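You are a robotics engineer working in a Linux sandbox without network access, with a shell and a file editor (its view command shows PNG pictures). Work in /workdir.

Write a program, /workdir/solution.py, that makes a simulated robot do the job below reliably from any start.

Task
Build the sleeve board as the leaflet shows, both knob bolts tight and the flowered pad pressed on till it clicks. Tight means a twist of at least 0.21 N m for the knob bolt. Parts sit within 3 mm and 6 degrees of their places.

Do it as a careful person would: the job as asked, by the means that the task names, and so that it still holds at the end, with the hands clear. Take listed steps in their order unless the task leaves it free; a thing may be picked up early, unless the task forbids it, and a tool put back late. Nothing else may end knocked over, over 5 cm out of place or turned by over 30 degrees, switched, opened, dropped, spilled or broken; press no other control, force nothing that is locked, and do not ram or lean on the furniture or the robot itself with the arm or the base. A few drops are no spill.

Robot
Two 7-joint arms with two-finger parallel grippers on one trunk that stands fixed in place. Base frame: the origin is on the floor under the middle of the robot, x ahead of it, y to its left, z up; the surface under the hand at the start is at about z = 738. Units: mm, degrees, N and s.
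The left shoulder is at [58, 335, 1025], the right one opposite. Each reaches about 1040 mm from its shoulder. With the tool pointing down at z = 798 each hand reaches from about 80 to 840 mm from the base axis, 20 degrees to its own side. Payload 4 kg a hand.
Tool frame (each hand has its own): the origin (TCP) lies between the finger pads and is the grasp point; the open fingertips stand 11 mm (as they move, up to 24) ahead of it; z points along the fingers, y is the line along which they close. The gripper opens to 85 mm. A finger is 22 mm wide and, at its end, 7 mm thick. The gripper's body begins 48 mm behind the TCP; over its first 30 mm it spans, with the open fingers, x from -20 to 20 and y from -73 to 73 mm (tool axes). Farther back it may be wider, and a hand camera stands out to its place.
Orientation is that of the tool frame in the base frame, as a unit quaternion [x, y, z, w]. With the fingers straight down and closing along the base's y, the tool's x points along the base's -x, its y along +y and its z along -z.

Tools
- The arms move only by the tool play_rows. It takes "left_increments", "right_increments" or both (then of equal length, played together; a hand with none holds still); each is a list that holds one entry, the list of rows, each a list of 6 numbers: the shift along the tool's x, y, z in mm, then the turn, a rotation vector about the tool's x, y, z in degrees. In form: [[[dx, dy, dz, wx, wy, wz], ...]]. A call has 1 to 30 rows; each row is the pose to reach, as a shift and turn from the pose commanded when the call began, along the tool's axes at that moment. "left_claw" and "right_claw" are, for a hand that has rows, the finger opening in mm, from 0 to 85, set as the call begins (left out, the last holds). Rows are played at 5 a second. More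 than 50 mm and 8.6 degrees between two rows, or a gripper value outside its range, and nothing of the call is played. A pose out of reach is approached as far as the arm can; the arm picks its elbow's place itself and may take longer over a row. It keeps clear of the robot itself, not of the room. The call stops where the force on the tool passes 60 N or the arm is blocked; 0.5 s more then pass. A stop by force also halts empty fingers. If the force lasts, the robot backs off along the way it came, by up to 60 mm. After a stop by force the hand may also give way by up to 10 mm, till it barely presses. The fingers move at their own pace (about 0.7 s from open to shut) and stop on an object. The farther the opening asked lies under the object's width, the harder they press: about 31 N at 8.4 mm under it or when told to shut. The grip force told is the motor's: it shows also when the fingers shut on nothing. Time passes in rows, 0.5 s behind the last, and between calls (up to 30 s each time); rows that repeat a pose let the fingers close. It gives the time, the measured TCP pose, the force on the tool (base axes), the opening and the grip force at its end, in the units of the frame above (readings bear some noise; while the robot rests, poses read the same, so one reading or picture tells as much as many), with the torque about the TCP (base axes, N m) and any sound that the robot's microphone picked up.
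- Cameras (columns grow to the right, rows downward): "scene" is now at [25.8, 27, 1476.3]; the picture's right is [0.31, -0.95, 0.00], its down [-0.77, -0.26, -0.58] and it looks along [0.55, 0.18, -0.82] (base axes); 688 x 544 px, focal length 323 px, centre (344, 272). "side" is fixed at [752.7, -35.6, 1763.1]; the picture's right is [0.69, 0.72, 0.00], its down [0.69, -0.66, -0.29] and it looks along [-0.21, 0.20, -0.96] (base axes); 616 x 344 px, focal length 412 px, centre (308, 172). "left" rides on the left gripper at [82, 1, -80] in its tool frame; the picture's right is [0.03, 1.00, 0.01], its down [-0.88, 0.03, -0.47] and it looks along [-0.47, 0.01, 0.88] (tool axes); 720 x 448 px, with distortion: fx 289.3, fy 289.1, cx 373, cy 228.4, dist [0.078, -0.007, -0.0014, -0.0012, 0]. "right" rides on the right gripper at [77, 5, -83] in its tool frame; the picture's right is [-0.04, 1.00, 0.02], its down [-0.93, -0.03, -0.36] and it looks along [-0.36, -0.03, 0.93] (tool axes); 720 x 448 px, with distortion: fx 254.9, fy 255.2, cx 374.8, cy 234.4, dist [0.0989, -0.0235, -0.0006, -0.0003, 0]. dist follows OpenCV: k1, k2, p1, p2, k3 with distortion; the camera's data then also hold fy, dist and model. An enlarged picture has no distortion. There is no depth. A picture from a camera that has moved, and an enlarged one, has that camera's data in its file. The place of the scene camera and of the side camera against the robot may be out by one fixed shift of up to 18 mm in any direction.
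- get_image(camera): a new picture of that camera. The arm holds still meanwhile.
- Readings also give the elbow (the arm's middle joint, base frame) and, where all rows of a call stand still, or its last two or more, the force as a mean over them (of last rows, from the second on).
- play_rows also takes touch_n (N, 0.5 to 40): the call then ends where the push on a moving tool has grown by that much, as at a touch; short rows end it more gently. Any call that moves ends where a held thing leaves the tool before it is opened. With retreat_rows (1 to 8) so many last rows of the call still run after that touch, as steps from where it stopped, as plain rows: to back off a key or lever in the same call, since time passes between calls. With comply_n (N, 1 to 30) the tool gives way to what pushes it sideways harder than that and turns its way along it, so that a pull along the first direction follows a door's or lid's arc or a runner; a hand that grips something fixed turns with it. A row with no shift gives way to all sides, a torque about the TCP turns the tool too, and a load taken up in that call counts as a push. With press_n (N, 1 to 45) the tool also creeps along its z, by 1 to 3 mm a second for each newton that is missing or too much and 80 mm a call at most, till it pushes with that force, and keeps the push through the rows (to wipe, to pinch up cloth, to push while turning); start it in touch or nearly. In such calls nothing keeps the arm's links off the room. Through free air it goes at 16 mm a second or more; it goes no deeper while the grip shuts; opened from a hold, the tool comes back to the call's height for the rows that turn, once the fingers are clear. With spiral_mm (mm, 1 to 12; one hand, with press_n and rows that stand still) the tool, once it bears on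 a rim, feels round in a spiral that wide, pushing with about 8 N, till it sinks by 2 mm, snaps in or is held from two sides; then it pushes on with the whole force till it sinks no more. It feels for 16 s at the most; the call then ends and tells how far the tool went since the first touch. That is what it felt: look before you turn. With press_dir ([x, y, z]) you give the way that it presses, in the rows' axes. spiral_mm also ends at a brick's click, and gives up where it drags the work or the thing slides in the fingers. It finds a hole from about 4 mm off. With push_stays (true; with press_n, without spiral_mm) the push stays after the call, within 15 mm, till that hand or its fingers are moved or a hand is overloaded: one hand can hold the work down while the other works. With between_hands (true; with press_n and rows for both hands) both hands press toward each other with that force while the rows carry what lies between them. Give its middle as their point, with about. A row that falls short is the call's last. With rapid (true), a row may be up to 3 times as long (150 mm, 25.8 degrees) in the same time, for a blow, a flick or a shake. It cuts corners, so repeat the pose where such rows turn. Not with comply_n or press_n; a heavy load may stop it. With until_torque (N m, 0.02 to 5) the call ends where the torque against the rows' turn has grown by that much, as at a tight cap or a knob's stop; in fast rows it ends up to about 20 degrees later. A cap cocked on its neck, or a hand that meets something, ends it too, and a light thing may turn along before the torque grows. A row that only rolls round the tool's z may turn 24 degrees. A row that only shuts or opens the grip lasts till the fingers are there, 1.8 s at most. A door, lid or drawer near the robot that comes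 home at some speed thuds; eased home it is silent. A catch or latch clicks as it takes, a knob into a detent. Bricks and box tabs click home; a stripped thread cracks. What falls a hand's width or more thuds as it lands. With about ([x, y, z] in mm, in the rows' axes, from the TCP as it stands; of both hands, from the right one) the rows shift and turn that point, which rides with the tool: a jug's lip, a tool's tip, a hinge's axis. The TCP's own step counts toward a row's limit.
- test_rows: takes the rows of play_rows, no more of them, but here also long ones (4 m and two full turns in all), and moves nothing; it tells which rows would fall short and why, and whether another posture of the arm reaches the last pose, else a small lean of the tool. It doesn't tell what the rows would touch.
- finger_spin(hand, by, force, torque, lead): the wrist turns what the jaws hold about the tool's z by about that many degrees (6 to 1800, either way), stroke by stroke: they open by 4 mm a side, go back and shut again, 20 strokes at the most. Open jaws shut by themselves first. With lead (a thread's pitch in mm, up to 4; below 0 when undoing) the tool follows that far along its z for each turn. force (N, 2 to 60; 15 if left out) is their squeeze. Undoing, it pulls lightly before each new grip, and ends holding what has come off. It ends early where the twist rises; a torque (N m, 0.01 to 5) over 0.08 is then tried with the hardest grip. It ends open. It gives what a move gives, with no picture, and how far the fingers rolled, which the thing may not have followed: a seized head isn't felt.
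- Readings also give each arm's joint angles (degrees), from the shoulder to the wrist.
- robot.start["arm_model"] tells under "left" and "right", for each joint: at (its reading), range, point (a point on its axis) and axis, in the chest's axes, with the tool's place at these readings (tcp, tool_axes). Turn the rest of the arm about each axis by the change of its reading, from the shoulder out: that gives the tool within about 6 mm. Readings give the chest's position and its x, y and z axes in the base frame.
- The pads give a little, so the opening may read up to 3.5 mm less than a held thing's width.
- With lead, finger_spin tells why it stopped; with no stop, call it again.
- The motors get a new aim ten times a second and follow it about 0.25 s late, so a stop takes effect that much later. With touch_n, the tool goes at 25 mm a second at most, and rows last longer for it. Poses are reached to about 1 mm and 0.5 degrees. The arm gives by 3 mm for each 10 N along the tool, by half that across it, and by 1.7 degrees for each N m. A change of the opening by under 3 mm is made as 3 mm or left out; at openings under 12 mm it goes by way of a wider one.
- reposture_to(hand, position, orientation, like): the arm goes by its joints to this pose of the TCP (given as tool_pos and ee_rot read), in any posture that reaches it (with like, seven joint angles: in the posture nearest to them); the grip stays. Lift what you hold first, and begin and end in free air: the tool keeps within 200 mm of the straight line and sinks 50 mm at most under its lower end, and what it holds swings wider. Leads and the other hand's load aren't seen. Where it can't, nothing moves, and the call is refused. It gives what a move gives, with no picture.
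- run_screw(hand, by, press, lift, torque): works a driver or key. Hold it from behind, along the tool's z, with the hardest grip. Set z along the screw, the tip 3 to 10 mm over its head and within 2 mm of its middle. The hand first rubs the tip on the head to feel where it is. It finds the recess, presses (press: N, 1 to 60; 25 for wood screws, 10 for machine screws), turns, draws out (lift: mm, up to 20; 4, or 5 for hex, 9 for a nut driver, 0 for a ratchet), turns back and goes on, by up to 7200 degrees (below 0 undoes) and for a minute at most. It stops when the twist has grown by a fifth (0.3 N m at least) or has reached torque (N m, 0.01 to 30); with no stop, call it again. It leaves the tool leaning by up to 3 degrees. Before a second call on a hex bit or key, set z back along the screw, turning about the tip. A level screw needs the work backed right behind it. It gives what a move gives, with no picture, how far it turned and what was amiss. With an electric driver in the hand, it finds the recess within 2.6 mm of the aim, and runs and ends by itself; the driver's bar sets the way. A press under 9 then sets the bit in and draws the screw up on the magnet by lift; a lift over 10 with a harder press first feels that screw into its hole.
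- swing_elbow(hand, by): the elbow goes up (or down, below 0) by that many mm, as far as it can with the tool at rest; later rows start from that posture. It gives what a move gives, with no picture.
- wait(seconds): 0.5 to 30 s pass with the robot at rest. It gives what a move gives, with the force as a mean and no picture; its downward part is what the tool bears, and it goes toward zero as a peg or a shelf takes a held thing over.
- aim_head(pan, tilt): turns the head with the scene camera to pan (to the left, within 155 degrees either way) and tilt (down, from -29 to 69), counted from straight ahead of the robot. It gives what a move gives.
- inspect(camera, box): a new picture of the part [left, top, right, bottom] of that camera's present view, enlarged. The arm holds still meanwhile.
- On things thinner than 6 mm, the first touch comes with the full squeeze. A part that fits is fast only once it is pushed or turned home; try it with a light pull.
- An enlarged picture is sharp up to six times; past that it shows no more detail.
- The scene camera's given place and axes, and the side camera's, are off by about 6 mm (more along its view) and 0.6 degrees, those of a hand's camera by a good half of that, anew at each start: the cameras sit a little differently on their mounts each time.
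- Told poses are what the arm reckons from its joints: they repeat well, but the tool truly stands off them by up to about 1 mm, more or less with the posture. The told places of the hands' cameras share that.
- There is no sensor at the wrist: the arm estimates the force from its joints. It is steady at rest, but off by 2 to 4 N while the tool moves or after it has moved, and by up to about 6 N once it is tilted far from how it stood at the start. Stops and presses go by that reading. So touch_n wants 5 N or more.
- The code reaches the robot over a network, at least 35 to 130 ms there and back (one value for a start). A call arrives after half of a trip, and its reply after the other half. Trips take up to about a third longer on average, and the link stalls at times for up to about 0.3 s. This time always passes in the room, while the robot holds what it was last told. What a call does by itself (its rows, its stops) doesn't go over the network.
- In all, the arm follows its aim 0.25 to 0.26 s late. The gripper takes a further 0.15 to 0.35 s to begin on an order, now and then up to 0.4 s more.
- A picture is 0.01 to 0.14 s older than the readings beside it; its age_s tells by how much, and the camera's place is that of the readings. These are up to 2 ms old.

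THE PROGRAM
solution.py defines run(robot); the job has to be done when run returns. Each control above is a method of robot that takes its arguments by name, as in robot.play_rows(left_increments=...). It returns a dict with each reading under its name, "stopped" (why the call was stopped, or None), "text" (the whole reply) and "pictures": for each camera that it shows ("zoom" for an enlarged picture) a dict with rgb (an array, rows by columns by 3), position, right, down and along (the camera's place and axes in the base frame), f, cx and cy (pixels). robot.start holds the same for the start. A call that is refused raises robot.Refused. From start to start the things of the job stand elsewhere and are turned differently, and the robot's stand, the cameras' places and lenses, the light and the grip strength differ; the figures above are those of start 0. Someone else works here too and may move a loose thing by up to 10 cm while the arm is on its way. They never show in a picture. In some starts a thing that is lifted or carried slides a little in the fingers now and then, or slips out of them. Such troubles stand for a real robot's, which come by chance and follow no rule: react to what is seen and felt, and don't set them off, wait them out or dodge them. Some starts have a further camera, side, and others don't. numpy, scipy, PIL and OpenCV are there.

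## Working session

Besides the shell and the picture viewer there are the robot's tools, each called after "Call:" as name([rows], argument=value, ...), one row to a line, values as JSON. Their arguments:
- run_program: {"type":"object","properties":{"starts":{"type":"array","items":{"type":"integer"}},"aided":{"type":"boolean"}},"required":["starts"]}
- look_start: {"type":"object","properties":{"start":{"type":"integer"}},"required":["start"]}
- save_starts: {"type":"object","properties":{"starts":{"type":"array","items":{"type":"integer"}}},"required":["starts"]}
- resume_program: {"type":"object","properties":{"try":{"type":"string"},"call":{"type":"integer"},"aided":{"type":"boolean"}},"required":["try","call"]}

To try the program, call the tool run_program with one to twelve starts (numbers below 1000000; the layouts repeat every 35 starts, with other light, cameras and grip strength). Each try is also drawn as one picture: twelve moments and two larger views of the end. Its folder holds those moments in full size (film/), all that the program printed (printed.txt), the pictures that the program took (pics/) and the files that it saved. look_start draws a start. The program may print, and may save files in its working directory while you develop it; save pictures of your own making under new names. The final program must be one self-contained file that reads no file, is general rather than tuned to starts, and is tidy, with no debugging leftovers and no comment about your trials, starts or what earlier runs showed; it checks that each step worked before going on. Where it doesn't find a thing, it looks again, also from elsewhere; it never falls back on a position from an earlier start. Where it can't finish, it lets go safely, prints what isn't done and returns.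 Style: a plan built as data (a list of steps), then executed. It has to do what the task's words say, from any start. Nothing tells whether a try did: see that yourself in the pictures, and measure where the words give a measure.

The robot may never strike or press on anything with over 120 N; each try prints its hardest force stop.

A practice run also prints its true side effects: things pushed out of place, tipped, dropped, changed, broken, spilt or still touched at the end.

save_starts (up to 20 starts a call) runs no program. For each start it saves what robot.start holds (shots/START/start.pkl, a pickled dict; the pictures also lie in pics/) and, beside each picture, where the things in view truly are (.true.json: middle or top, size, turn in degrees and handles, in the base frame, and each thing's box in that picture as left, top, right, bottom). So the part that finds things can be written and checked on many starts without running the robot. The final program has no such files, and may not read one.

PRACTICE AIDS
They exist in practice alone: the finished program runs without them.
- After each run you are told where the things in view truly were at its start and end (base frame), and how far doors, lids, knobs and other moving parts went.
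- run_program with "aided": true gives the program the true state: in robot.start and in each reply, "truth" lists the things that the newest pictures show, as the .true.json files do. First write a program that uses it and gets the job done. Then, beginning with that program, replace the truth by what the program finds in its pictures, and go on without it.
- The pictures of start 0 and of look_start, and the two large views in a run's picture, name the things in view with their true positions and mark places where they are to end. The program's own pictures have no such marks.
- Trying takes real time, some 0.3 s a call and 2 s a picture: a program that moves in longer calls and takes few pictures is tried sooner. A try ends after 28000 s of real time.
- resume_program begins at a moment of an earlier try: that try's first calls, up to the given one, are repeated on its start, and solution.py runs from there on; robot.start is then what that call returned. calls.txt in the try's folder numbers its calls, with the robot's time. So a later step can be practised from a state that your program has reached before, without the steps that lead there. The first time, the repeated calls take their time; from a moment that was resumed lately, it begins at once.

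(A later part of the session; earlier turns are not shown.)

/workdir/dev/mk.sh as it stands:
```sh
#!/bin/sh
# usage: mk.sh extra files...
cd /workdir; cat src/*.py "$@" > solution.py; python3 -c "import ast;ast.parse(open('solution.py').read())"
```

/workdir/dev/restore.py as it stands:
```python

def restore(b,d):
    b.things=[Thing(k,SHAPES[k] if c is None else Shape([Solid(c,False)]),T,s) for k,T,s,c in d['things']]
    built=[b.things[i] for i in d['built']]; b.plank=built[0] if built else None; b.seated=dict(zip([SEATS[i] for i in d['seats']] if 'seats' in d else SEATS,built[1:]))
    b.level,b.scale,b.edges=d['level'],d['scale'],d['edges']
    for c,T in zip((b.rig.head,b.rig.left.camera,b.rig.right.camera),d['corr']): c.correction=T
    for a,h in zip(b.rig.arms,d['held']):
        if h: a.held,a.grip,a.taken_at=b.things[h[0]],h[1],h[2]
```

```bash
cd /workdir; cat src/90_job.py
```

```text
# ---------------------------------------------------------------- fitting the parts

@dataclass(frozen=True)
class Seat:
    """A part's place along the work, and the heights of its origin on its way in."""
    kind: str
    x: float
    mouth: float        # it first meets the work
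    caught: float       # it has found its way in
    release: float      # from here on it may be let go
    home: float


LOWER_DOWELS = [Seat("dowel", x, 18, 15.8, 12, 4) for x in DOWEL_HOLES]
RISER = Seat("riser", 0, 44, 35, 20, 18)
UPPER_DOWELS = [Seat("dowel", x, 78, 75.5, 71, 51.5) for x in DOWEL_HOLES]
BOARD = Seat("board", 0, 92, 87, 80, 78)
WASHERS = [Seat("washer", x, 98, 103, 97, 94) for x in BOLT_HOLES]
BOLTS = [Seat("bolt", x, 97, 55, 18, 7) for x in BOLT_HOLES]
PAD = Seat("pad", 0, 102, 100, 98, 94)
SEATS = [*LOWER_DOWELS, RISER, *UPPER_DOWELS, BOARD, *WASHERS, *BOLTS, PAD]

SETTING_FORCE = {"dowel": 18, "riser": 20, "board": 28, "washer": 5, "bolt": 9, "pad": 12}     # N
PRESSING = {"dowel": ((0, 0, DOWEL_H), 50), "riser": ((77.5, 0, RISER_H), 40), "board": ((90, 0, BOARD_H), 45)}
AIMS = [np.zeros(3), *(0.9 * towards(angle) for angle in (90, 210, 330))]     # off the seat, push by push
TIGHT = 0.4     # N m


def goals_for(bench, seat):
    goal = bench.on_work(seat.x, seat.release)
    return lambda thing_pose: spun(goal, thing_pose) if SHAPES[seat.kind].is_round else [goal]


def effort(bench, thing, seat):
    transfer = best_transfer(bench, thing, goals_for(bench, seat))
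    return transfer.cost if transfer else np.inf


def lay_aside(bench, thing, limit=np.inf):
    """Sets out to move the thing to where it is fitted with less effort than `limit`; False if it cannot be."""
    seat = next(seat for seat in SEATS if seat.kind == thing.kind and seat not in bench.seated)
    goals = stopover(bench, thing, goals_for(bench, seat), limit)
    transfer = goals and pick(bench, thing, goals, makeshift=True)
    if transfer:
        set_down(bench, transfer.arm, transfer.goal @ inverse(transfer.arm.grip))
        thing.pose = laid_level(thing, bench.level).pose
    return bool(goals)


def draw_clear(bench, thing):
    """Draws a part that lies hemmed in to where it has more room; False if it cannot be."""
    def room(by):
        points = thing.point(thing.shape.cloud[::3]) + by
        return min(bench.room(points, but=[thing], table=False), bench.inland(points).min())

    if thing.kind not in DRAGGING or thing.centre[2] > bench.level + 15:
        return False
    moves = [length * towards(angle) for length in (25, 45, 70) for angle in range(0, 360, 20)]
    moves = [by for by in moves if all(room(by * share) > min(room(0) - 1, 8) for share in (0.2, 0.4, 0.7))]
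    by = max(moves, key=lambda by: room(by) - 0.1 * norm(by), default=0)
    if room(by) < room(0) + 10:
        return False
    drag(bench, thing, by)
    return True


def in_the_way(bench, thing, seat):
    """The small parts that rest on the thing or stand where it is to go."""
    lifted = [(thing.at(shifted(thing.pose, Z * z)), -0.5) for z in range(6, 50, 10)]
    lowered = [(thing.at(bench.on_work(seat.x, seat.home + z)), 5) for z in range(0, 50, 10)]
    return [other for other in bench.loose(*SMALL) if other is not thing and any(
        ghost.distance(other.point(other.shape.cloud)).min() < margin for ghost, margin in lifted + lowered)]


def fetch(bench, seat):
    """Takes up the handiest part for a seat, after clearing its way and moving it to hand."""
    def rank(thing):
        on_work = bench.plank.distance(some_points(thing)).min() < 5
        return min(effort(bench, thing, seat), 6) + 4 * len(in_the_way(bench, thing, seat)) - 3 * on_work

    if not bench.loose(seat.kind):
        raise Trouble(f"no {seat.kind} is to be seen")
    for _ in range(8):
        thing = min(bench.loose(seat.kind), key=rank)
        if any(lay_aside(bench, other) for other in in_the_way(bench, thing, seat)):
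            continue
        cost = effort(bench, thing, seat)
        if cost > 2 and lay_aside(bench, thing, cost - 1):
            continue
        if np.isinf(cost) and not draw_clear(bench, thing):
            break
        transfer = pick(bench, thing, goals_for(bench, seat))
        if transfer:
            return transfer
    raise Trouble(f"no hand can take the {seat.kind} as it lies")


def try_entering(bench, arm, seat, widening):
    """Lines the held part up over its seat and feels for the way in; True if it has found it."""
    def tool_at(z, off):
        target = shifted(bench.on_work(seat.x, z), off)
        return (spun(target, part.pose)[0] if part.shape.is_round else target) @ inverse(arm.grip)

    def height():
        return (part.pose[2, 3] - bench.level) / bench.scale

    part, force, off = arm.held, SETTING_FORCE[seat.kind], np.zeros(3)
    middle = np.mean({"riser": DOWEL_HOLES, "board": DOWEL_HOLES, "pad": STUDS}.get(seat.kind, 0))
    for gap in (8, 2.5):
        measure_grip(bench, arm, bench.on_work(seat.x + middle, seat.mouth)[:3, 3])
        if seat in BOLTS:     # its tip goes into the washer and draws that over the hole
            off = (bench.seated[WASHERS[BOLTS.index(seat)]].pose - bench.on_work(seat.x, 0))[:3, 3] * (1, 1, 0)
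        lower(arm, tool_at(seat.mouth + gap, off))
    point = apply(arm.grip, X * middle)
    if seat in BOLTS:
        arm.centre_on(tool_at(height(), off), point=point)
        depth = height() - seat.mouth + 2
        if push(arm, depth, force) < depth - 0.5:
            arm.back_off(0.7)
    for aim in AIMS:
        arm.centre_on(tool_at(height(), widening * aim), point=point)
        start = height()
        if start - push(arm, (start - seat.release + 2) * bench.scale, force) / bench.scale < seat.caught:
            return True
        arm.back_off(0.7)
    arm.rise(seat.mouth + 10 - height(), 4)
    return False


def bring(bench, seat):
    """Fetches a part and sets it into its seat, where it is not there yet, and sees that it stays."""
    if seat not in bench.seated:
        transfer = fetch(bench, seat)
        arm, part = transfer.arm, transfer.arm.held
        above = shifted(transfer.goal, Z * (seat.mouth - seat.release + 22)) @ inverse(arm.grip)
        bench.travel(arm, arm.within_reach(above))
        watch_from_aside(bench, bench.rig.other(arm), part.centre * (1, 1, 0) + Z * (part.pose[2, 3] - 15))
        bench.rig.sounds.clear()
        try:
            if not any(try_entering(bench, arm, seat, widening) for widening in (1, -1.3, 1.8, -2.2)):
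                raise Trouble(f"the {seat.kind} does not go in")
        except Trouble:
            if arm.held:     # one that slipped out just here may well have dropped into its seat
                raise
        let_go(arm)
        bench.seated[seat] = part
    confirm_seated(bench, seat)


def press_down(bench, seat, local, force):
    """Presses a seated part towards home; returns how far above that it stayed, by touch."""
    return press(bench, bench.seated[seat], local, bench.on_work(0, seat.home + local[2])[2, 3], force)


def mark_home(bench, seat):
    part = bench.seated[seat]
    T = bench.on_work(seat.x, 0) if part.shape.is_round else part.pose
    part.pose = flat(*T[:2, 3], bench.level + seat.home * bench.scale, heading(T[:3, 0]))


def press_in(bench, seat):
    bring(bench, seat)
    if not -4 < press_down(bench, seat, *PRESSING[seat.kind]) < 1.2:
        raise Trouble(f"the {seat.kind} has not gone home")
    mark_home(bench, seat)


def snap_on(bench, seat):
    """Presses the pad on over each stud; it has to click and to lie flat."""
    def clicked():
        return any(word in sound for sound in bench.rig.sounds for word in ("snap", "click"))

    bring(bench, seat)
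    gaps = [press_down(bench, seat, (x, 0, PAD_H), 30 if clicked() else 48) for x in (np.mean(STUDS), *STUDS)]
    if not clicked() or max(gaps[1:]) > 1.5:
        raise Trouble("the pad has not clicked on")
    mark_home(bench, seat)


# ---------------------------------------------------------------- tightening the bolts

def steadying(bench, arm, board):
    """The cost and the pose for a hand to hold the board's free end, clear of the hand on the knobs."""
    angles = list(itertools.product((225, 250, 305), (0, 180), spread(45, 15)))
    tools = np.array([board.pose @ pinch(np.array([x, 0, 8]) * board.scale, yaw, pitch, 0, 10, 48)
                      for x, yaw, pitch in angles])
    best = np.inf, None
    for tool, strain in zip(tools, arm.strain(pose(p=Z * 20) @ tools)):
        points = apply(tool, arm.outside(70)[0])
        leeway = min(norm((points - board.point((x, 0, 0)))[:, :2]).min() for x in BOLT_HOLES)
        cost = strain + max(0, 175 - leeway) / 40 + angle_between(tool[:3, 2], -Z) / 200
        if leeway > 130 and cost < best[0] and bench.hand_room(arm, tool, 70, [board]) > 8:
            best = cost, tool
    return best


def turning(bench, arm, bolt):
    """The cost and the pose for a hand to turn a bolt by its knob."""
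    return fingertips_on(bench, arm, bolt, KNOB, 29, 5, [0])


def hold_work(bench):
    """Grips the board with one hand, so that the work cannot turn along; returns the other hand."""
    def cost(arm):
        knobs = max(turning(bench, bench.rig.other(arm), bench.seated[seat])[0] for seat in BOLTS)
        return knobs + steadying(bench, arm, board)[0] - 3 * arm.side * board.pose[1, 0]

    board = bench.seated[BOARD]
    helper = min(bench.rig.arms, key=cost)
    if np.isinf(cost(helper)):
        raise Trouble("the hands do not reach the knobs and the board")
    bench.rest(bench.rig.other(helper))
    grip = inverse(board.pose) @ steadying(bench, helper, board)[1]
    bench.travel(helper, helper.within_reach(shifted(board.pose @ grip, Z * 40)), 70)
    follow_work(bench, views_of(bench, some_points(board), 20))
    if lower(helper, board.pose @ grip):
        raise Trouble("the fingers met something on their way to the board")
    helper.centre_on(board.pose @ grip, 0.5)
    helper.set_fingers(0)
    if helper.opening < 30:
        raise Trouble("the fingers missed the board")
    return bench.rig.other(helper)


def screw_down(bench, arm, seat):
    """Turns a knob till the twist has reached TIGHT and the knob is seen to bear on its washer."""
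    def on_knob():
        tool = turning(bench, arm, bolt)[1]
        if tool is None:
            raise Trouble("the hand does not reach the knob")
        return tool

    def spin(by, torque):
        return bench.rig.call("finger_spin", hand=arm.name, by=by, force=25, torque=torque, lead=1.0)["stopped"] or ""

    bolt, tight = bench.seated[seat], False
    for _ in range(9):
        bench.travel(arm, arm.within_reach(shifted(on_knob(), Z * 30)), 50)
        measure_seated(bench, seat)
        if tight and bolt.pose[2, 3] < bench.on_work(0, seat.home + 1.5)[2, 3]:
            return
        tool = on_knob()
        if lower(arm, tool):
            raise Trouble("the fingers met something on their way to the knob")
        arm.centre_on(tool)
        tight = "torque asked" in spin(1800, TIGHT)
        if tight:
            spin(60, 1.25 * TIGHT)
        arm.rise(30)
    raise Trouble("the bolt does not get tight")


def tighten(bench, *seats):
    arm = hold_work(bench)
    for seat in seats:
        screw_down(bench, arm, seat)
    let_go(bench.rig.other(arm))


# ---------------------------------------------------------------- the plan

def clear_hands(bench):
    """Puts back what is held, lets go of the work and takes both hands to the sides."""
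    for arm in bench.rig.arms:
        if not arm.held and apart(arm.tool, arm.watch) > 10:
            let_go(arm)
    for arm in sorted(bench.rig.arms, key=lambda arm: bool(arm.held)):
        if arm.held:
            set_down(bench, arm, arm.taken_at)
        bench.rest(arm)


def recover(bench):
    """After a mishap: frees the hands and sees anew where everything is."""
    clear_hands(bench)
    if bench.plank:
        survey(bench)
    for seat, part in list(bench.seated.items()):
        uncovered = bench.room(part.point([Z * (part.shape.high[2] + 1)]), but=[part]) > 0
        if seat.kind in ("dowel", "washer") and uncovered:
            confirm_seated(bench, seat)


@dataclass(eq=False)
class Step:
    text: str
    action: callable
    seats: tuple = ()


PLAN = [
    Step("measure the table and the cameras", get_bearings),
    Step("find the parts", survey),
    Step("press the first dowel into the plank", press_in, (LOWER_DOWELS[0],)),
    Step("press the second dowel into the plank", press_in, (LOWER_DOWELS[1],)),
    Step("set the riser on the dowels", press_in, (RISER,)),
    Step("press the first dowel into the riser", press_in, (UPPER_DOWELS[0],)),
    Step("press the second dowel into the riser", press_in, (UPPER_DOWELS[1],)),
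    Step("set the board on the dowels", press_in, (BOARD,)),
    Step("lay the first washer on its hole", bring, (WASHERS[0],)),
    Step("lay the second washer on its hole", bring, (WASHERS[1],)),
    Step("put the first knob bolt in", bring, (BOLTS[0],)),
    Step("put the second knob bolt in", bring, (BOLTS[1],)),
    Step("tighten both knob bolts", tighten, tuple(BOLTS)),
    Step("press the pad on till it clicks", snap_on, (PAD,)),
    Step("take the hands clear", clear_hands),
]
TRIES = 7       # for each step
MISHAPS = (Trouble, ArithmeticError, LookupError, RuntimeError, ValueError, cv2.error)


def execute(bench, plan):
    """Carries the steps out in their order; returns those that are not done."""
    done, failures, upset = set(), dict.fromkeys(plan, 0), False
    while True:
        done = {step for step in done if all(seat in bench.seated for seat in step.seats)}
        pending = [step for step in plan if step not in done]
        if not pending or failures[pending[0]] >= TRIES:
            return pending
        step = pending[0]
        try:
            if upset:
                recover(bench)
            upset = False
            step.action(bench, *step.seats)
            done.add(step)
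        except MISHAPS as mishap:
            print(f"{step.text}: {mishap}")
            failures[step] += 1
            upset = True


def run(robot):
    bench = Bench(Rig(robot))
    pending = execute(bench, PLAN)
    if pending:
        try:
            clear_hands(bench)
            pending = pending[:-1]
        except MISHAPS as mishap:
            print(f"{PLAN[-1].text}: {mishap}")
    print("Not done: " + "; ".join(step.text for step in pending) if pending else "The sleeve board is built.")
```

```bash
cd /workdir; cat src/80_handling.py
```

```text
# ---------------------------------------------------------------- taking, setting down, pushing

TOUCH = 6.0   # N

# Where a lying thing is touched to drag it: a point of it, and how far its top is above that.
DRAGGING = {"board": (133 * X, BOARD_H), "pad": (200 * X, PAD_H), "washer": (0 * X, WASHER_H), "dowel": (20 * Z, 5.9)}


def lower(arm, goal):
    """Goes to the goal slowly; True if something was touched before it."""
    free = arm.force[2]
    for _ in range(3):     # the force reading wanders, so a stop with no load behind it does not count
        if not arm.line_to(goal, 4.5, touch_n=TOUCH):
            return False
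        if arm.force[2] > free + 4:
            break
    return True


def from_under(deck, arm):
    """The level move that draws the held thing out from under the deck, as far as it lies there."""
    side = np.sign(deck.local(arm.tool[:3, 3])[1])
    x, y, z = deck.local(arm.held.point(arm.held.shape.cloud)).T
    under = (z < -5) & (x > deck.shape.low[0]) & (x < deck.shape.high[0] + 5) & (np.abs(y) < 48)
    return deck.pose[:3, 1] * side * np.max(deck.shape.high[1] - side * y[under], initial=0)


def pick(bench, thing, goals, makeshift=False):
    """Takes the thing up with a grasp that suits one of the goals; None if a close look leaves none."""
    hover = None
    for _ in range(4):
        transfer = best_transfer(bench, thing, goals, makeshift)
        if not transfer:
            return None
        arm, grasp = transfer.arm, transfer.grasp
        rise = max(bench.level + 95 - grasp.tool[2, 3], 40)
        if hover is not None and apart(arm.tool, shifted(grasp.tool, Z * rise)) < 70:
            break
        hover = arm.within_reach(shifted(grasp.tool, Z * rise))
        bench.rest(bench.rig.other(arm))
        bench.travel(arm, hover, max(transfer.opening, 60))
        examine(bench, thing)
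    else:
        raise Trouble(f"the {thing.kind} does not keep still")
    bench.grasps_tried.append(grasp.tool)
    arm.line_to(shifted(grasp.tool, Z * 30), opening=transfer.opening, touch_n=2 * TOUCH)
    if lower(arm, shifted(grasp.tool, Z * 2)):
        raise Trouble(f"the fingers met something on their way to the {thing.kind}")
    arm.centre_on(grasp.tool, 0.5)
    if bench.hand_room(arm, grasp.tool, grasp.width, [thing]) < 0.5:     # a thin thing: feel for the ground
        if push(arm, 5, 3) > 4.2:     # the board's free end gives way
            arm.centre_on(shifted(grasp.tool, -Z * 0.7), 0.4)
    arm.set_fingers(0)
    if not -4.5 < arm.opening - grasp.width < 3:
        raise Trouble(f"the fingers missed the {thing.kind}")
    arm.held, arm.grip = thing, inverse(arm.tool) @ grasp.tool @ grasp.grip
    arm.grip[1] = grasp.grip[1]
    arm.grip[:3, :3] = Rotation.from_matrix(arm.grip[:3, :3]).as_matrix()
    aside = from_under(bench.deck, arm)
    arm.taken_at = shifted(arm.tool, aside)
    outwards = np.linspace(Z * 10, Z * 18 + aside, int(norm(aside) / 8) + 2)
    moves = [Z * 2, Z * 5, *outwards, Z * 28 + aside, Z * 40 + aside]
    arm.play([arm.within_reach(shifted(arm.tool, move)) for move in moves])
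    return transfer


def let_go(arm):
    arm.held = None
    if arm.read("gripper_force") > 5:
        arm.set_fingers(arm.opening + 14)
    arm.rise(40)


def set_down(bench, arm, tool):
    bench.travel(arm, arm.within_reach(shifted(tool, Z * 35)))
    lower(arm, tool)
    let_go(arm)


def push(arm, depth, force, home=np.inf):
    """Pushes straight down till the tool has sunk by `depth` or bears `force`, then eases off.

    Beyond `home`, it is enough that the force rises steeply.
    The arm bends sideways under the load; each step is aimed so as to make up for that.
    Returns how far the tool got.
    """
    start, rest, free = arm.tool[:3, 3], arm.force, 0
    for _ in range(70):
        sunk, load = start[2] - arm.tool[2, 3], arm.force - rest
        if sunk > home:
            force = min(force, load[2] + 18)
        if sunk > depth - 0.5 or load[2] > force:
            break
        free = (free + 1) * (load[2] < 2.5)
        drift = (start - arm.tool[:3, 3]) * (1, 1, 0)
        ahead = -Z * min(1.5 if free < 7 else 4, depth - sunk) if free else -arm.give() @ Z * 4.5
        held_back = norm(load[:2]) > 4 and drift @ load < 0
        if arm.play([shifted(arm.tool, ahead + (0 if held_back else 0.7) * drift)] * 2):
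            break
    sunk = max(sunk, start[2] - arm.tool[2, 3])
    arm.shift(arm.give() @ Z * max(arm.force[2] - rest[2] - 2, 0))
    return sunk


def fingertips_on(bench, arm, thing, local, opening=0, sink=0.01, pitches=(0, 15, -15, 30, -30), onward=(0, 0, 0)):
    """The cost and the tool pose with which a hand best brings its fingertips to a point of a thing."""
    angles = list(itertools.product(heading(arm.tool[:3, 0]) + np.arange(0, 360, 15), pitches))
    tools = np.array([pinch(thing.point(local), yaw, pitch, 0, sink, opening) for yaw, pitch in angles])
    costs = np.maximum(arm.strain(pose(p=Z * 10) @ tools), arm.strain(pose(p=onward) @ tools))
    costs += [abs(pitch) / 20 + apart(tool, arm.tool) / 2000 for (_, pitch), tool in zip(angles, tools)]
    for i in costs.argsort()[:np.isfinite(costs).sum()]:
        if all(bench.hand_room(arm, tool, opening, [thing]) > 2 for tool in (tools[i], shifted(tools[i], onward))):
            return costs[i], tools[i]
    return np.inf, None


def point_at(bench, thing, local, onward=(0, 0, 0)):
    """Brings shut fingers just over a point of a thing; returns the arm and the tool's pose at the touch."""
    cost, tool, arm = min(((*fingertips_on(bench, arm, thing, local, onward=onward), arm) for arm in bench.rig.arms),
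                          key=lambda choice: choice[0])
    if np.isinf(cost):
        raise Trouble(f"no hand reaches the {thing.kind} to press on it")
    bench.rest(bench.rig.other(arm))
    bench.travel(arm, arm.within_reach(shifted(tool, Z * 25)))
    arm.set_fingers(0)
    if lower(arm, shifted(tool, Z * 3)):
        arm.shift(Z * 5)
    arm.centre_on(shifted(tool, Z * (arm.tool[2, 3] - tool[2, 3])), 0.7)
    return arm, tool


def drag(bench, thing, by):
    """Draws a thing over the table with the fingertips on its top."""
    examine(bench, thing)
    local, height = DRAGGING[thing.kind]
    arm = point_at(bench, thing, thing.local(thing.point(local) + Z * height * thing.scale), by)[0]
    push(arm, 10, 4)
    arm.shift(-arm.give() @ Z * 7)
    arm.shift(by, 4)
    arm.rise(30)
    thing.pose = shifted(thing.pose, by)
    search(thing, views_of(bench, some_points(thing), 40), 24, 18, bench.things)


def press(bench, part, local, home, force):
    """Presses a point of a part down to the height `home`; returns how far above that it stayed."""
    arm, tool = point_at(bench, part, local)
    way = arm.tool[2, 3] - tool[2, 3] + part.point(local)[2] - home
    sunk = push(arm, way + 6, force, way)
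    arm.rise(22 + sunk)
    return way - sunk
```

```bash
cd /workdir; cat src/60_grasp.py; cat src/50_bench.py
```

```text
# ---------------------------------------------------------------- choosing a hand and a grasp

@dataclass
class Grasp:
    tool: np.ndarray       # where the tool takes the thing
    grip: np.ndarray       # the thing's pose in the tool frame
    width: float
    cost: float


@dataclass
class Transfer:
    arm: Arm
    grasp: Grasp
    opening: float         # of the fingers as they come down
    goal: np.ndarray       # the thing's pose where it is let go
    cost: float


def pinch(point, yaw, pitch, roll, sink, width):
    """The tool pose whose pads close on `point` and reach `sink` below it."""
    cos, sin = np.cos(np.radians(pitch)), max(abs(np.sin(np.radians(pitch))), 1e-6)
    chord = min(22 / cos, sink / (sin * cos))
    ahead = 1 if pitch >= 0 else -1
    lowest = np.array([-ahead * (chord / 2 - sink * sin / cos), 0, sink])
    R = rot(Y * pitch)
    return pose(downward(yaw) @ rot(X * roll), point) @ pose(R, lowest - R @ (-11 * ahead, 0, fingertip(width)))


def grasps(thing, makeshift=False):
    """The ways to take a thing as it lies, each with a cost for how unsure it is.

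    Makeshift grasps are good enough to move the thing on the table, not to fit it.
    """
    def grasp(held, local, yaw, pitch, sink, width, cost, roll=0):
        """Yaw and pitch count in the thing's frame; for a lying rod, from its heading."""
        frame = held.pose
        if held.kind in ("dowel", "bolt") and held.lies:
            frame = flat(0, 0, 0, heading(-held.pose[:3, 2]))
        point = apply(inverse(frame), held.point(local))
        tool = frame @ pinch(point, yaw, pitch, roll, sink * thing.scale, width * thing.scale)
        return Grasp(tool, inverse(tool) @ held.pose, width * thing.scale, cost)

    all_round = range(0, 360, 15)
    if thing.kind == "washer":
        for yaw, pitch in itertools.product(all_round, spread(30, 7.5)):
            yield grasp(thing, Z * 1.5, yaw, pitch, 4 + min(abs(pitch) / 7, 3), 24, abs(pitch) / 15)
        for yaw, off in itertools.product(all_round, spread(5, 5)):
            yield grasp(thing, Z * 1.5 + off * towards(yaw), yaw, 0, 2.2, 24, 1 + abs(off) / 6)
    elif thing.kind == "dowel" and not thing.lies:
        for yaw, pitch in itertools.product(all_round, spread(45, 15)):
            yield grasp(thing, Z * 30, yaw, pitch, 12, 12, (pitch / 40) ** 2)
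        for yaw, pitch in itertools.product(all_round, spread(30, 15)):     # for one that stands close by something
            yield grasp(thing, Z * 36, yaw, pitch, 4 + abs(pitch) / 8, 12, 1.2 + (pitch / 40) ** 2)
            for off in (-5, 5):
                yield grasp(thing, Z * 30 + off * towards(yaw), yaw, pitch, 9, 12, 0.8 + (pitch / 40) ** 2)
    elif thing.kind == "dowel":
        upended = thing.at(thing.pose @ pose(rot(X * 180), Z * DOWEL_H * thing.scale))
        for held, pitch, z, sink in itertools.product((thing, upended), spread(60, 15), (28, 33), (4.7, 8)):
            cost = (pitch / 60) ** 2 + ((held.tilt - pitch) / 60) ** 2 + (z - 28) / 20 + (8 - sink) / 10
            yield grasp(held, (0, 0, z), 0, pitch, sink, 12, cost)
            yield grasp(held, (0, 0, z), 180, -pitch, sink, 12, cost + 0.5)
        for pitch, off, way in itertools.product(spread(45, 15), spread(8, 8), (1, -1) if makeshift else ()):
            beside = thing.local(thing.centre + off * unit(np.cross(Z, thing.pose[:3, 2])))
            cost = 1 + abs(off) / 8 + (pitch / 60) ** 2
            yield grasp(thing, beside, 90 * way, pitch, 4, DOWEL_H, cost, way * (thing.tilt - 90))
    elif thing.kind == "bolt" and not thing.lies:
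        for yaw, pitch in itertools.product(all_round, (-45, -30)):
            yield grasp(thing, KNOB, yaw, pitch, 11, 29, 0)
    elif thing.kind == "bolt" and thing.tilt > 140:     # on its knob; if upright, it may be laid down to any side
        for yaw, pitch in itertools.product(all_round if thing.tilt > 172 else [0], (35, 45, 55, 65)):
            held = thing.at(turned(thing.pose, Z * yaw, thing.point(Z * 25)))
            yield grasp(held, Z * 25, 0, pitch, 8, 5.7, ((pitch - 45) / 30) ** 2)
    elif thing.kind == "bolt":
        pitches = range(70, round(thing.tilt) - 146 if makeshift else -1, -10)     # the hand stays off the shaft
        for pitch, sink, off in itertools.product(pitches, (11, 7), (0, 5)):
            cost = (pitch / 80 if makeshift else (pitch - 45) / 25) ** 2 + (11 - sink) / 8 + off / 8
            yield grasp(thing, KNOB - Z * off, 0, pitch, sink, 29, cost)
            yield grasp(thing, KNOB - Z * off, 180, -pitch, sink, 29, cost + (0.2 if makeshift else 3))
        crown = thing.local(thing.point(KNOB) + Z * 9)
        for pitch, way in itertools.product(spread(60, 15), (1, -1) if makeshift else ()):
            yield grasp(thing, crown, 90 * way, pitch, 3.5, KNOB_H, 0.8 + (pitch / 80) ** 2, way * (thing.tilt - 90))
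            for z in (66, 40, 15) if -50 < pitch < 20 and abs(thing.tilt - 90) < 40 else ():
                cost = 1 + (pitch / 80) ** 2 + (66 - z) / 40
                yield grasp(thing, Z * z, 90 - 90 * way, way * pitch, 2.4 + z / 40, 5.7, cost)
    elif thing.kind == "riser" and abs(thing.pose[2, 1]) > 0.7:     # on its side
        up = np.sign(thing.pose[2, 1])
        for way, pitch, off in itertools.product((1, -1), (-55, -45, -35, 35, 45, 55), spread(30, 30)):
            local = 67 + off, 8 * up, RISER_H / 2
            yield grasp(thing, local, 90 - 90 * way, pitch, 13, RISER_H - 0.8, abs(off) / 60, -90 * up * way)
    else:
        middle, z, sink, width, taper = {"riser": (67, 48, 13, 43.6, 0), "board": (133, 10, 8, 60.7, 0.094),
                                         "pad": (200, 9, 7, 53.7, 0.095)}[thing.kind]
        offs = spread(30, 15) + [-90, -60, 60, 85, 105] * (makeshift and thing.kind == "pad")
        for yaw, pitch, off, roll in itertools.product((0, 180), spread(45, 15), offs, spread(8, 4)):
            cost = (pitch / 40) ** 2 + min((off / 25) ** 2, 1.2 + abs(off) / 80) + abs(roll) / 3
            local = middle + off, 0, z
            yield grasp(thing, local, yaw, pitch, sink - 0.55 * abs(roll), width - taper * off, cost, roll)
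        if makeshift and thing.kind == "board":
            for yaw, pitch in itertools.product(all_round, (15, 30, 45)):
                yield grasp(thing, (STUDS[0], 0, BOARD_H + 3), yaw, pitch, 2.2, 7.5, 3 + (pitch / 40) ** 2)


def spun(goal, thing_pose, tilt=0.0, turns=range(0, 360, 15)):
    """The thing on the goal's origin with its axis at this tilt, in these turns about the vertical."""
    axis = thing_pose[:3, 2]
    wanted = Z * np.cos(np.radians(tilt)) + towards(heading(axis)) * np.sin(np.radians(tilt))
    R = rot(swing(axis, wanted)) @ thing_pose[:3, :3]
    return [pose(rot(Z * yaw) @ R, goal[:3, 3]) for yaw in turns]


def laid_level(thing, ground, most_turn=180):
    """The thing as it would rest on level ground of that height, or as near to that as a turn brings it."""
    tilt = max({"bolt": LYING_BOLT, "dowel": 90}.get(thing.kind, 0) * thing.lies, thing.tilt - most_turn)
    level = thing.at(spun(thing.pose, thing.pose, tilt, [0])[0])
    if thing.kind == "riser" and thing.tilt > 45:     # once toppled, it gets upright by way of standing on end
        length = thing.pose[:3, 0]
        level.pose = turned(thing.pose, swing(length, Z if length[2] > -0.3 else -Z), thing.centre)
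    level.pose[:3, 3] += thing.centre - level.centre
    level.pose[2, 3] += ground - level.point(thing.shape.cloud)[:, 2].min()
    return level


def best_transfer(bench, thing, goals, makeshift=False):
    """The surest way for one hand to take the thing to one of goals(its pose), or None."""
    def crowding(room):
        return np.inf if room < 0.8 else max(0.0, 1 - room / 5) ** 2

    def picking(arm, grasp):
        tool = shifted(grasp.tool, Z * 2.5 * (thing.kind == "washer"))
        shut = min(bench.hand_room(arm, shifted(tool, Z * z), grasp.width, [thing]) for z in (0, 30, 60))
        options = [(crowding(min(shut, bench.hand_room(arm, tool, grasp.width + gap, [thing]))) + extra,
                    grasp.width + gap) for gap, extra in ((18, 0), (12, 0.15), (7, 0.5)) if shut > 0]
        return min(options, default=(np.inf, 0))

    rooms = {}

    def placing(arm, tool, width):
        key = arm.name, round(width), (tool * (20, 20, 20, 0.5)).round().astype(int).tobytes()
        if key not in rooms:
            raised = shifted(tool, Z * 4)
            rooms[key] = min(bench.hand_room(arm, raised, width + gap, [thing]) for gap in (0, 14))
        return crowding(rooms[key])

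    choices = list(grasps(thing, makeshift))
    tools = np.array([grasp.tool for grasp in choices])
    for tried in bench.grasps_tried:
        for i in np.flatnonzero(norm((tools - tried)[:, :3, 3]) < 25):
            choices[i].cost += max(0, 1 - apart(tools[i], tried) / 60)
    ranked = [(strain + grasp.cost + 0.1 * norm(grasp.tool[:3, 0] - arm.tool[:3, 0]), arm, grasp)
              for arm in bench.rig.arms for grasp, strain in zip(choices, arm.strain(tools))]
    best = Transfer(None, None, 0, None, np.inf)
    for cost, arm, grasp in sorted(ranked, key=lambda entry: entry[0]):
        if cost >= best.cost:
            break
        ends = np.array(goals(grasp.tool @ grasp.grip))
        end_tools = ends @ inverse(grasp.grip)
        strains = np.maximum(arm.strain(end_tools), arm.strain(pose(p=Z * 30) @ end_tools))
        if cost + strains.min() >= best.cost:
            continue
        crowded, opening = picking(arm, grasp)
        for i in strains.argsort():
            total = cost + crowded + strains[i]
            if total < best.cost:
                total += placing(arm, end_tools[i], grasp.width)
                total += 0.05 * norm(end_tools[i, :3, 0] - grasp.tool[:3, 0])
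            if total < best.cost:
                best = Transfer(arm, grasp, opening, ends[i], total)
    return best if best.arm else None


def stopover(bench, thing, goals, limit=np.inf):
    """Goals on the bare table from which the thing gets to its place at a cost under `limit`, or None."""
    def laid(thing_pose, most_turn=65):
        """The thing set down on the origin, heading along x."""
        level = laid_level(thing.at(thing_pose), 0.5, most_turn)
        return flat(0, 0, 0, -heading(level.pose[:3, 2 * level.lies])) @ shifted(level.pose, -level.centre * (1, 1, 0))

    spots = box(range(280, 800, 30), range(-450, 600, 30), [bench.level])
    spots = spots[[bench.inland(spot) > 45 and bench.room(spot[None] + Z * 17, but=[thing]) > 16 for spot in spots]]
    turns = np.array([flat(0, 0, 0, yaw) for yaw in range(0, 360, 15)])
    places = (np.array([pose(p=spot) for spot in spots])[:, None] @ turns).reshape(-1, 4, 4)
    poses = places @ laid(thing.pose, 180)
    costs = 0.5 * np.maximum(0, 1 - np.repeat(bench.inland(spots), len(turns)) / 100)
    onward, hither = [np.full(len(poses), np.inf)], [np.full(len(poses), np.inf)]
    for arm in bench.rig.arms:
        for grasp in grasps(thing.at(poses[0])):
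            if grasp.cost < 1.5:
                end = arm.strain(np.array(goals(grasp.tool @ grasp.grip)) @ inverse(grasp.grip)).min()
                onward.append(grasp.cost + end + arm.strain(poses @ inverse(grasp.grip)))
        usable = [(grasp.cost + arm.strain(grasp.tool[None])[0], grasp) for grasp in grasps(thing, True)]
        for cost, grasp in sorted(usable, key=lambda entry: entry[0])[:40]:
            hither.append(cost + arm.strain(places @ (laid(grasp.tool @ grasp.grip) @ inverse(grasp.grip))))
    costs += np.min(onward, axis=0) + np.min(hither, axis=0) + norm(poses[:, :3, 3] - thing.pose[:3, 3]) / 2000
    start, best, trials = thing.pose, (np.inf, None), 0
    for i in costs.argsort()[:np.isfinite(costs).sum()]:
        points = thing.at(poses[i]).point(thing.shape.cloud[::5])
        if costs[i] + 0.8 > best[0] or trials > 40:
            break
        if bench.inland(points).min() < 15 or bench.room(points, but=[thing], table=False) < 18:
            continue

        def there(thing_pose, i=i):
            goal = places[i] @ laid(thing_pose)
            return spun(goal, thing_pose) if thing.shape.is_round and not thing.lies else [goal]

        trials += 1
        first = best_transfer(bench, thing, there, True)
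        thing.pose = poses[i]
        second = first and best_transfer(bench, thing, goals)
        thing.pose = start
        if second and second.cost < limit and first.cost + second.cost < best[0]:
            best = first.cost + second.cost, there
    return best[1]


# ---------------------------------------------------------------- what is where, and ways between

class Bench:
    """The table and the things on it, as far as they are known."""

    def __init__(self, rig):
        self.rig = rig
        self.level, self.scale = TABLE_GUESS, 0.96     # first guesses; both are measured
        self.edges = None                        # of the table top, as lines
        self.things = []
        self.plank = None
        self.seated = {}                         # the parts that sit on the plank, by their seats
        self.grasps_tried = []                   # tool poses; a second try should differ from them
        self.mistaken = []                       # places where a thing was believed to be, and was not

    @property
    def built(self):
        return [self.plank, *self.seated.values()] if self.plank else []

    def loose(self, *kinds):
        return [thing for thing in self.things if thing.kind in kinds and thing not in self.built]

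    def besides(self, *things):
        return [other for other in self.things if other not in things]

    @property
    def deck(self):
        """The uppermost of the parts that carry others."""
        return [part for part in self.built if part.kind in ("plank", "riser", "board")][-1]

    def on_work(self, x, z):
        """A pose on the middle line of the work, at a nominal height over the table."""
        return flat(*self.deck.point(X * x)[:2], self.level + z * self.scale, heading(self.deck.pose[:3, 0]))

    def move_work(self, part, to):
        """Takes note that the work has moved as a whole, this part of it to that pose."""
        move = to @ inverse(part.pose)
        for member in self.built:
            member.pose = move @ member.pose

    def inland(self, points):
        """How far each point is from the table's edge, negative beyond it."""
        return -(points[..., :2] @ self.edges[:, :2].T + self.edges[:, 2]).max(-1)

    def room(self, points, margins=0.0, but=(), table=True):
        """The least distance of the points from the table and from the things, up to 60 mm."""
        margins = np.broadcast_to(margins, len(points))
        least = min(60.0, (points[:, 2] - self.level - margins).min()) if table else 60.0
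        for thing in self.things:
            near = norm(points - thing.centre) < thing.shape.radius + least + margins
            if thing not in but and near.any():
                least = min(least, (thing.distance(points[near]) - margins[near]).min())
        return least

    def hand_room(self, arm, tool, opening, but=()):
        points, margins = arm.outside(opening)
        return self.room(apply(tool, points), margins, but)

    def room_on_way(self, arm, tool, opening, other_arm):
        room = self.hand_room(arm, tool, opening, [arm.held])
        room = min(room, other_arm.distance(apply(tool, arm.outside(opening)[0][::7])).min())
        if arm.held:
            room = min(room, self.room(arm.held.at(tool @ arm.grip).point(arm.held.shape.cloud[::3]), but=[arm.held]))
        return room

    def ways(self, arm, goal):
        """Ways to the goal, the low ones first: straight, then up, across and down."""
        start = arm.tool
        stride, turn = (24, 6) if arm.held else (42, 8)
        spans = norm(arm.to_wrist(np.array([start, goal])))
        for nearer, long_way, height in itertools.product((0, 130), (False, True), (0, 110, 150, 200, 260, 340)):
            stops = [start, *(shifted(T, Z * max(self.level + height - T[2, 3], 0) - X * nearer * (T[0, 3] > 480))
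                              for T in (start, goal)), goal]
            way = [T for i in range(3) for T in between(stops[i], stops[i + 1], stride, turn, long_way and i == 1)]
            way = [arm.within_reach(T, max(715, *spans), min(340, *spans)) for T in way]
            yield [T for a, b in zip([start, *way], way) for T in between(a, b, 46, 8.3)]

    def way_to(self, arm, goal, opening):
        """The first way that has ample room away from its ends, else the roomiest that is free."""
        other_arm, ends = self.rig.other(arm).body(), np.array([arm.tool[:3, 3], goal[:3, 3]])
        at_ends = min(25, *(self.room_on_way(arm, T, opening, other_arm) - 2 for T in (arm.tool, goal)))
        best, least_lack = None, np.inf
        for way in self.ways(arm, goal):
            rooms = np.array([self.room_on_way(arm, T, opening, other_arm) for T in way])
            ample = [min(25 if arm.held else 45, at_ends + 0.15 * norm(ends - T[:3, 3]).min()) for T in way]
            lack = (ample - rooms).max()
            if lack < least_lack - 2 and rooms.min() > min(at_ends, 8) and arm.follow(way, arm.joints) is not None:
                best, least_lack = way, lack
            if least_lack < 2:
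                break
        return best

    def travel(self, arm, goal, opening=None):
        """Takes the hand to the goal; anew from its resting posture if there is no way, or one that flips the wrist."""
        for anew in (False, True):
            if anew:
                self.rest(arm, anew)
            way = self.way_to(arm, goal, max(arm.opening, opening or 0))
            if way and arm.play(way, opening):
                break
            if way and (anew or arm.held or not arm.flipped):
                arm.free_elbow()
                return
        arm.balked.append(goal)
        raise Trouble(f"the {arm.name} arm was stopped" if way else f"the {arm.name} arm finds no free way")

    def rest(self, arm, anew=False):
        """Takes the hand to the side, from where its camera overlooks the table."""
        if apart(arm.tool, arm.watch) > 10:
            way = self.way_to(arm, arm.watch, arm.opening)
            if way:
                arm.play(way)
            else:
                arm.rise(max(arm.watch[2, 3] - arm.tool[2, 3], 0), 25)
        if apart(arm.tool, arm.watch) > 30 or np.abs(arm.joints - arm.watch_joints).max() > (8 if anew else 25):
            arm.reposture(arm.watch, arm.watch_joints)
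```

```bash
cd /workdir; cat runs/061_start250/printed.txt | head -40; ls runs/061_start250 | head -80; cat dev/mock.py; cat dev/res2.py
```

```text
set the board on the dowels: the board slipped out of the fingers
lay the first washer on its hole: the washer slipped out of the fingers
lay the first washer on its hole: the washer slipped out of the fingers
lay the first washer on its hole: no hand reaches the washer to press on it
lay the first washer on its hole: no hand reaches the washer to press on it
lay the first washer on its hole: no hand reaches the washer to press on it
lay the first washer on its hole: no hand reaches the washer to press on it
lay the second washer on its hole: no hand can take the washer as it lies
lay the second washer on its hole: no hand reaches the washer to press on it
lay the second washer on its hole: no hand reaches the washer to press on it
lay the second washer on its hole: no hand reaches the washer to press on it
lay the second washer on its hole: no hand reaches the washer to press on it
lay the second washer on its hole: no hand can take the washer as it lies
lay the second washer on its hole: no hand reaches the washer to press on it
Not done: lay the second washer on its hole; put the first knob bolt in; put the second knob bolt in; tighten both knob bolts; press the pad on till it clicks
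calls.txt
f0037_plank.jpg
f0055_stand.jpg
f0080_dowel.jpg
f0092_dowel.jpg
f0096_dowel.jpg
f0117_dowel.jpg
f0137_dowel.jpg
f0147_dowel.jpg
f0150_dowel.jpg
f0175_dowel.jpg
f0203_riser.jpg
f0214_riser.jpg
f0218_riser.jpg
f0240_riser.jpg
f0259_dowel.jpg
f0269_dowel.jpg
f0273_dowel.jpg
f0294_dowel.jpg
f0329_dowel.jpg
f0343_dowel.jpg
f0347_dowel.jpg
f0364_dowel.jpg
f0385_board.jpg
f0419_dowel.jpg
f0422_dowel.jpg
f0427_board.jpg
f0442_board.jpg
f0454_board.jpg
f0458_board.jpg
f0477_board.jpg
f0498_washer.jpg
f0534_washer.jpg
f0538_washer.jpg
f0560_washer.jpg
f0601_washer.jpg
f0609_washer.jpg
f0617_washer.jpg
f0636_washer.jpg
f0638_washer.jpg
f0656_washer.jpg
f0685_washer.jpg
f0693_washer.jpg
f0703_washer.jpg
f0720_washer.jpg
f0722_washer.jpg
f0752_washer.jpg
f0757_washer.jpg
f0779_washer.jpg
f0783_washer.jpg
f0786_washer.jpg
f0815_washer.jpg
f0820_washer.jpg
f0825_washer.jpg
f0843_washer.jpg
f0847_washer.jpg
f0850_washer.jpg
f0879_washer.jpg
f0887_washer.jpg
f0894_washer.jpg
f0898_washer.jpg
f0919_washer.jpg
f0930_washer.jpg
f0934_washer.jpg
f0947_washer.jpg
f0976_washer.jpg
f0986_washer.jpg
f1003_washer.jpg
f1007_washer.jpg
f1012_washer.jpg
f1015_washer.jpg
f1045_washer.jpg
f1050_washer.jpg
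f1058_washer.jpg
f1077_washer.jpg
f1080_washer.jpg
f1085_washer.jpg
f1088_washer.jpg
f1118_washer.jpg
f1128_washer.jpg
import sys,os; sys.path.insert(0,'/workdir/dev')
from off import *
import json
m=use(globals())
class Mock(Fake):
    def __init__(s,n):
        Fake.__init__(s,n); s.st={k:v for k,v in s.start.items() if k!='pictures'}; s.st.update(stopped=None,text=''); s.rig=Rig(Fake(n)); s.rig.state=s.st
    def cam(s,c): return s.rig.head if c=='scene' else getattr(s.rig,c).camera
    def get_image(s,camera,box=None):
        c=s.cam(camera); T=c.pose; k=c.size[0]/(box[2]-box[0]) if box else 1; o=box[:2] if box else (0,0)
        return {**s.st,'pictures':{'zoom' if box else camera:dict(rgb=np.full((int(c.size[1]),int(c.size[0]),3),99,np.uint8),position=T[:3,3],right=T[:3,0],down=T[:3,1],along=T[:3,2],f=c.f*k,cx=(c.middle[0]-o[0])*k,cy=(c.middle[1]-o[1])*k)}}
    inspect=get_image
    def put(s,a,T,q):
        s.st={**s.st,a.name+'_tool_pos':T[:3,3],a.name+'_ee_rot':Rotation.from_matrix(T[:3,:3]).as_quat(),a.name+'_joint angles':a.joints if q is None else q,a.name+'_elbow':a.shoulder+a.to_wrist(T)*.55+Z*200}; s.rig.state=s.st
    def play_rows(s,**k):
        json.dumps(k)
        for a in s.rig.arms:
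            if a.name+'_increments' in k:
                Ts=[a.tool@pose(rot(r[3:]),r[:3]) for r in k[a.name+'_increments'][0]]; s.put(a,Ts[-1],a.follow(Ts,a.joints))
                c=k.get(a.name+'_claw')
                if c is not None:
                    f=sys._getframe()
                    while f and c==0:
                        if f.f_code.co_name=='pick': c=f.f_locals['grasp'].width
                        if f.f_code.co_name=='hold_work': c=48
                        f=f.f_back
                    s.st[a.name+'_opening']=c; s.st[a.name+'_gripper_force']=30*(k[a.name+'_claw']==0)
        return {**s.st,'heard':'snap'}
    def reposture_to(s,hand,position,orientation,like): s.put(getattr(s.rig,hand),pose(Rotation.from_quat(orientation).as_matrix(),position),like); return s.st
    def swing_elbow(s,**k): return s.st
    def finger_spin(s,**k): return {**s.st,'stopped':'torque asked'}

exec(open('/workdir/dev/restore.py').read(),m.__dict__)
def bench_at(path):
    """path: state*.pkl, v*.pkl or t*.pkl"""
    path=sorted(glob.glob('/workdir/runs/'+path))[0]; d=pickle.load(open(path,'rb')); vs=[]
    if isinstance(d,tuple): vs=[unpack(m,x,inverse(told_pose(x))@x['pose']) for x in d[0]]; d=d[1]
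    sp=os.path.dirname(path)+'/start.pkl'; n=int(path.split('start')[1].split('/')[0].split('_')[0])%35
    r=Mock(sp if os.path.exists(sp) and {'left','right','scene'}<=set(pickle.load(open(sp,'rb')).get('pictures',())) else n); b=Bench(Rig(r))
    if 'rig' in d: r.st={**r.st,**d['rig']}; b.rig.state=r.rig.state=r.st
    m.restore(b,d); return b,vs,d
def crops(b,t,vs,size=360,pts=None,pad=20):
    ims=[]
    for v in vs:
        p=v.project(t.point(t.shape.cloud) if pts is None else pts); lo,hi=p.min(0),p.max(0); k=size/(max(hi-lo)+pad); o=size/2-k*(lo+hi)/2
        im=cv2.warpAffine(np.ascontiguousarray(v.rgb[...,::-1]),np.c_[np.eye(2)*k,o],(size,size))
        for u in {t,*b.built}:
            for x,y in v.project(v.contour(u,b.things)[0])*k+o: cv2.circle(im,(int(round(x)),int(round(y))),1,(0,255,0) if u is t else (0,200,255),-1)
        ims.append(im)
    return np.hstack(ims)
"""usage: res2.py 'RUN/stateglob=statement' ... -> solution.py for several resumes"""
import sys,pickle,base64,os,glob,re
L=[]
for a in sys.argv[1:]:
    g,code=a.split('=',1); p=sorted(glob.glob('/workdir/runs/'+g))[0]; d=pickle.load(open(p,'rb'))
    if isinstance(d,tuple): d=d[1]
    L.append((d,code)); print(p.split('/')[-2],int(re.search(r'\d{4}',os.path.basename(p))[0]),code)
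open('/tmp/st.py','w').write('''
import base64
STS=pickle.loads(base64.b64decode(%r))
def run(robot):
    d,code=min(STS,key=lambda x:abs(x[0]['rig']['clock']-robot.start['clock'])+sum(norm(np.subtract(x[0]['rig'][k],robot.start[k])) for k in ('left_tool_pos','right_tool_pos')))
    b=Bench(Rig(robot)); restore(b,d); print(code)
    try: exec(code,globals(),dict(b=b))
    except Exception as e: print('CRASH',repr(e)); P('CRASH',traceback.format_exc())
'''%base64.b64encode(pickle.dumps(L)))
os.system('/workdir/dev/mk.sh dev/truth.py dev/trace.py dev/restore.py dev/drop.py /tmp/st.py')
```

```bash
cd /workdir; ls runs/061_start250 | grep -v '^f[0-9]' | tr '\n' ' ' | head -c 3000; echo; cat dev/around.py; cat dev/lg.py
```

```text
calls.txt film film.png log.txt pics printed.txt solution.py start.pkl state0003_00.pkl state0056_01.pkl state0076_02.pkl state0133_03.pkl state0199_04.pkl state0255_05.pkl state0323_06.pkl state0381_07.pkl state0422_07.pkl state0493_08.pkl state0534_08.pkl state0636_08.pkl state0720_08.pkl state0779_08.pkl state0843_08.pkl state0894_08.pkl state0947_09.pkl state1007_09.pkl state1080_09.pkl state1151_09.pkl state1216_09.pkl state1262_09.pkl state1326_09.pkl stock0076.pkl stock0414.pkl stock0528.pkl stock0595.pkl stock0631.pkl stock0680.pkl stock0715.pkl stock0746.pkl stock0773.pkl stock0809.pkl stock0837.pkl stock0873.pkl stock0970.pkl stock0998.pkl stock1039.pkl stock1072.pkl stock1112.pkl stock1142.pkl stock1179.pkl stock1208.pkl stock1244.pkl stock1286.pkl stock1317.pkl t0391.pkl t0504.pkl t0571.pkl t0656.pkl t0722.pkl t0786.pkl t0850.pkl t0947.pkl t1015.pkl t1088.pkl t1153.pkl t1218.pkl t1262.pkl t1328.pkl v0080.pkl v0092.pkl v0096.pkl v0117.pkl v0137.pkl v0147.pkl v0150.pkl v0175.pkl v0203.pkl v0214.pkl v0218.pkl v0240.pkl v0259.pkl v0269.pkl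 v0273.pkl v0294.pkl v0329.pkl v0343.pkl v0347.pkl v0364.pkl v0385.pkl v0419.pkl v0422.pkl v0427.pkl v0442.pkl v0454.pkl v0458.pkl v0477.pkl v0498.pkl v0538.pkl v0560.pkl v0638.pkl v0654.pkl v0656.pkl v0722.pkl v0783.pkl v0786.pkl v0847.pkl v0850.pkl v0898.pkl v0919.pkl v0930.pkl v0934.pkl v0947.pkl v1007.pkl v1012.pkl v1015.pkl v1080.pkl v1085.pkl v1088.pkl v1151.pkl v1153.pkl v1216.pkl v1218.pkl v1262.pkl v1326.pkl v1328.pkl 
from mock import *
rows=[]
for a in sys.argv[1:]:
    p,c=a.split('@'); c=np.array(c.split(','),float)
    b,vs,d=bench_at(p); ims=[]
    for v in (vs+vs)[:3]:
        q=v.project(c[:3]); k=420/(2*c[3]/v.pixel_size(c[:3]))
        ims.append(cv2.warpAffine(np.ascontiguousarray(v.rgb[...,::-1]),np.c_[np.eye(2)*k,210-k*q],(420,420)))
    rows.append(np.hstack(ims))
cv2.imwrite('/tmp/o.png',np.vstack(rows))
import sys,re
# usage: lg.py run from to [regex]; compacts push logs
f,a,b=sys.argv[1],int(sys.argv[2]),int(sys.argv[3]); rx=sys.argv[4] if len(sys.argv)>4 else ''
for l in open(f'/workdir/runs/{f}/log.txt'):
    m=re.match(r'\[(\d+)\]',l)
    if m and not a<=int(m.group(1))<=b: continue
    if not re.search(rx,l) or "['stops so far: 1'] " in l: continue
    if 'push [' in l and 'full' not in sys.argv: l=re.sub(r'\S+,\S+,-?(\S+):\S+,\S+,(\S+)',r'\1:\2',l)
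    print(re.sub(' +',' ',l.rstrip())[:420])
```

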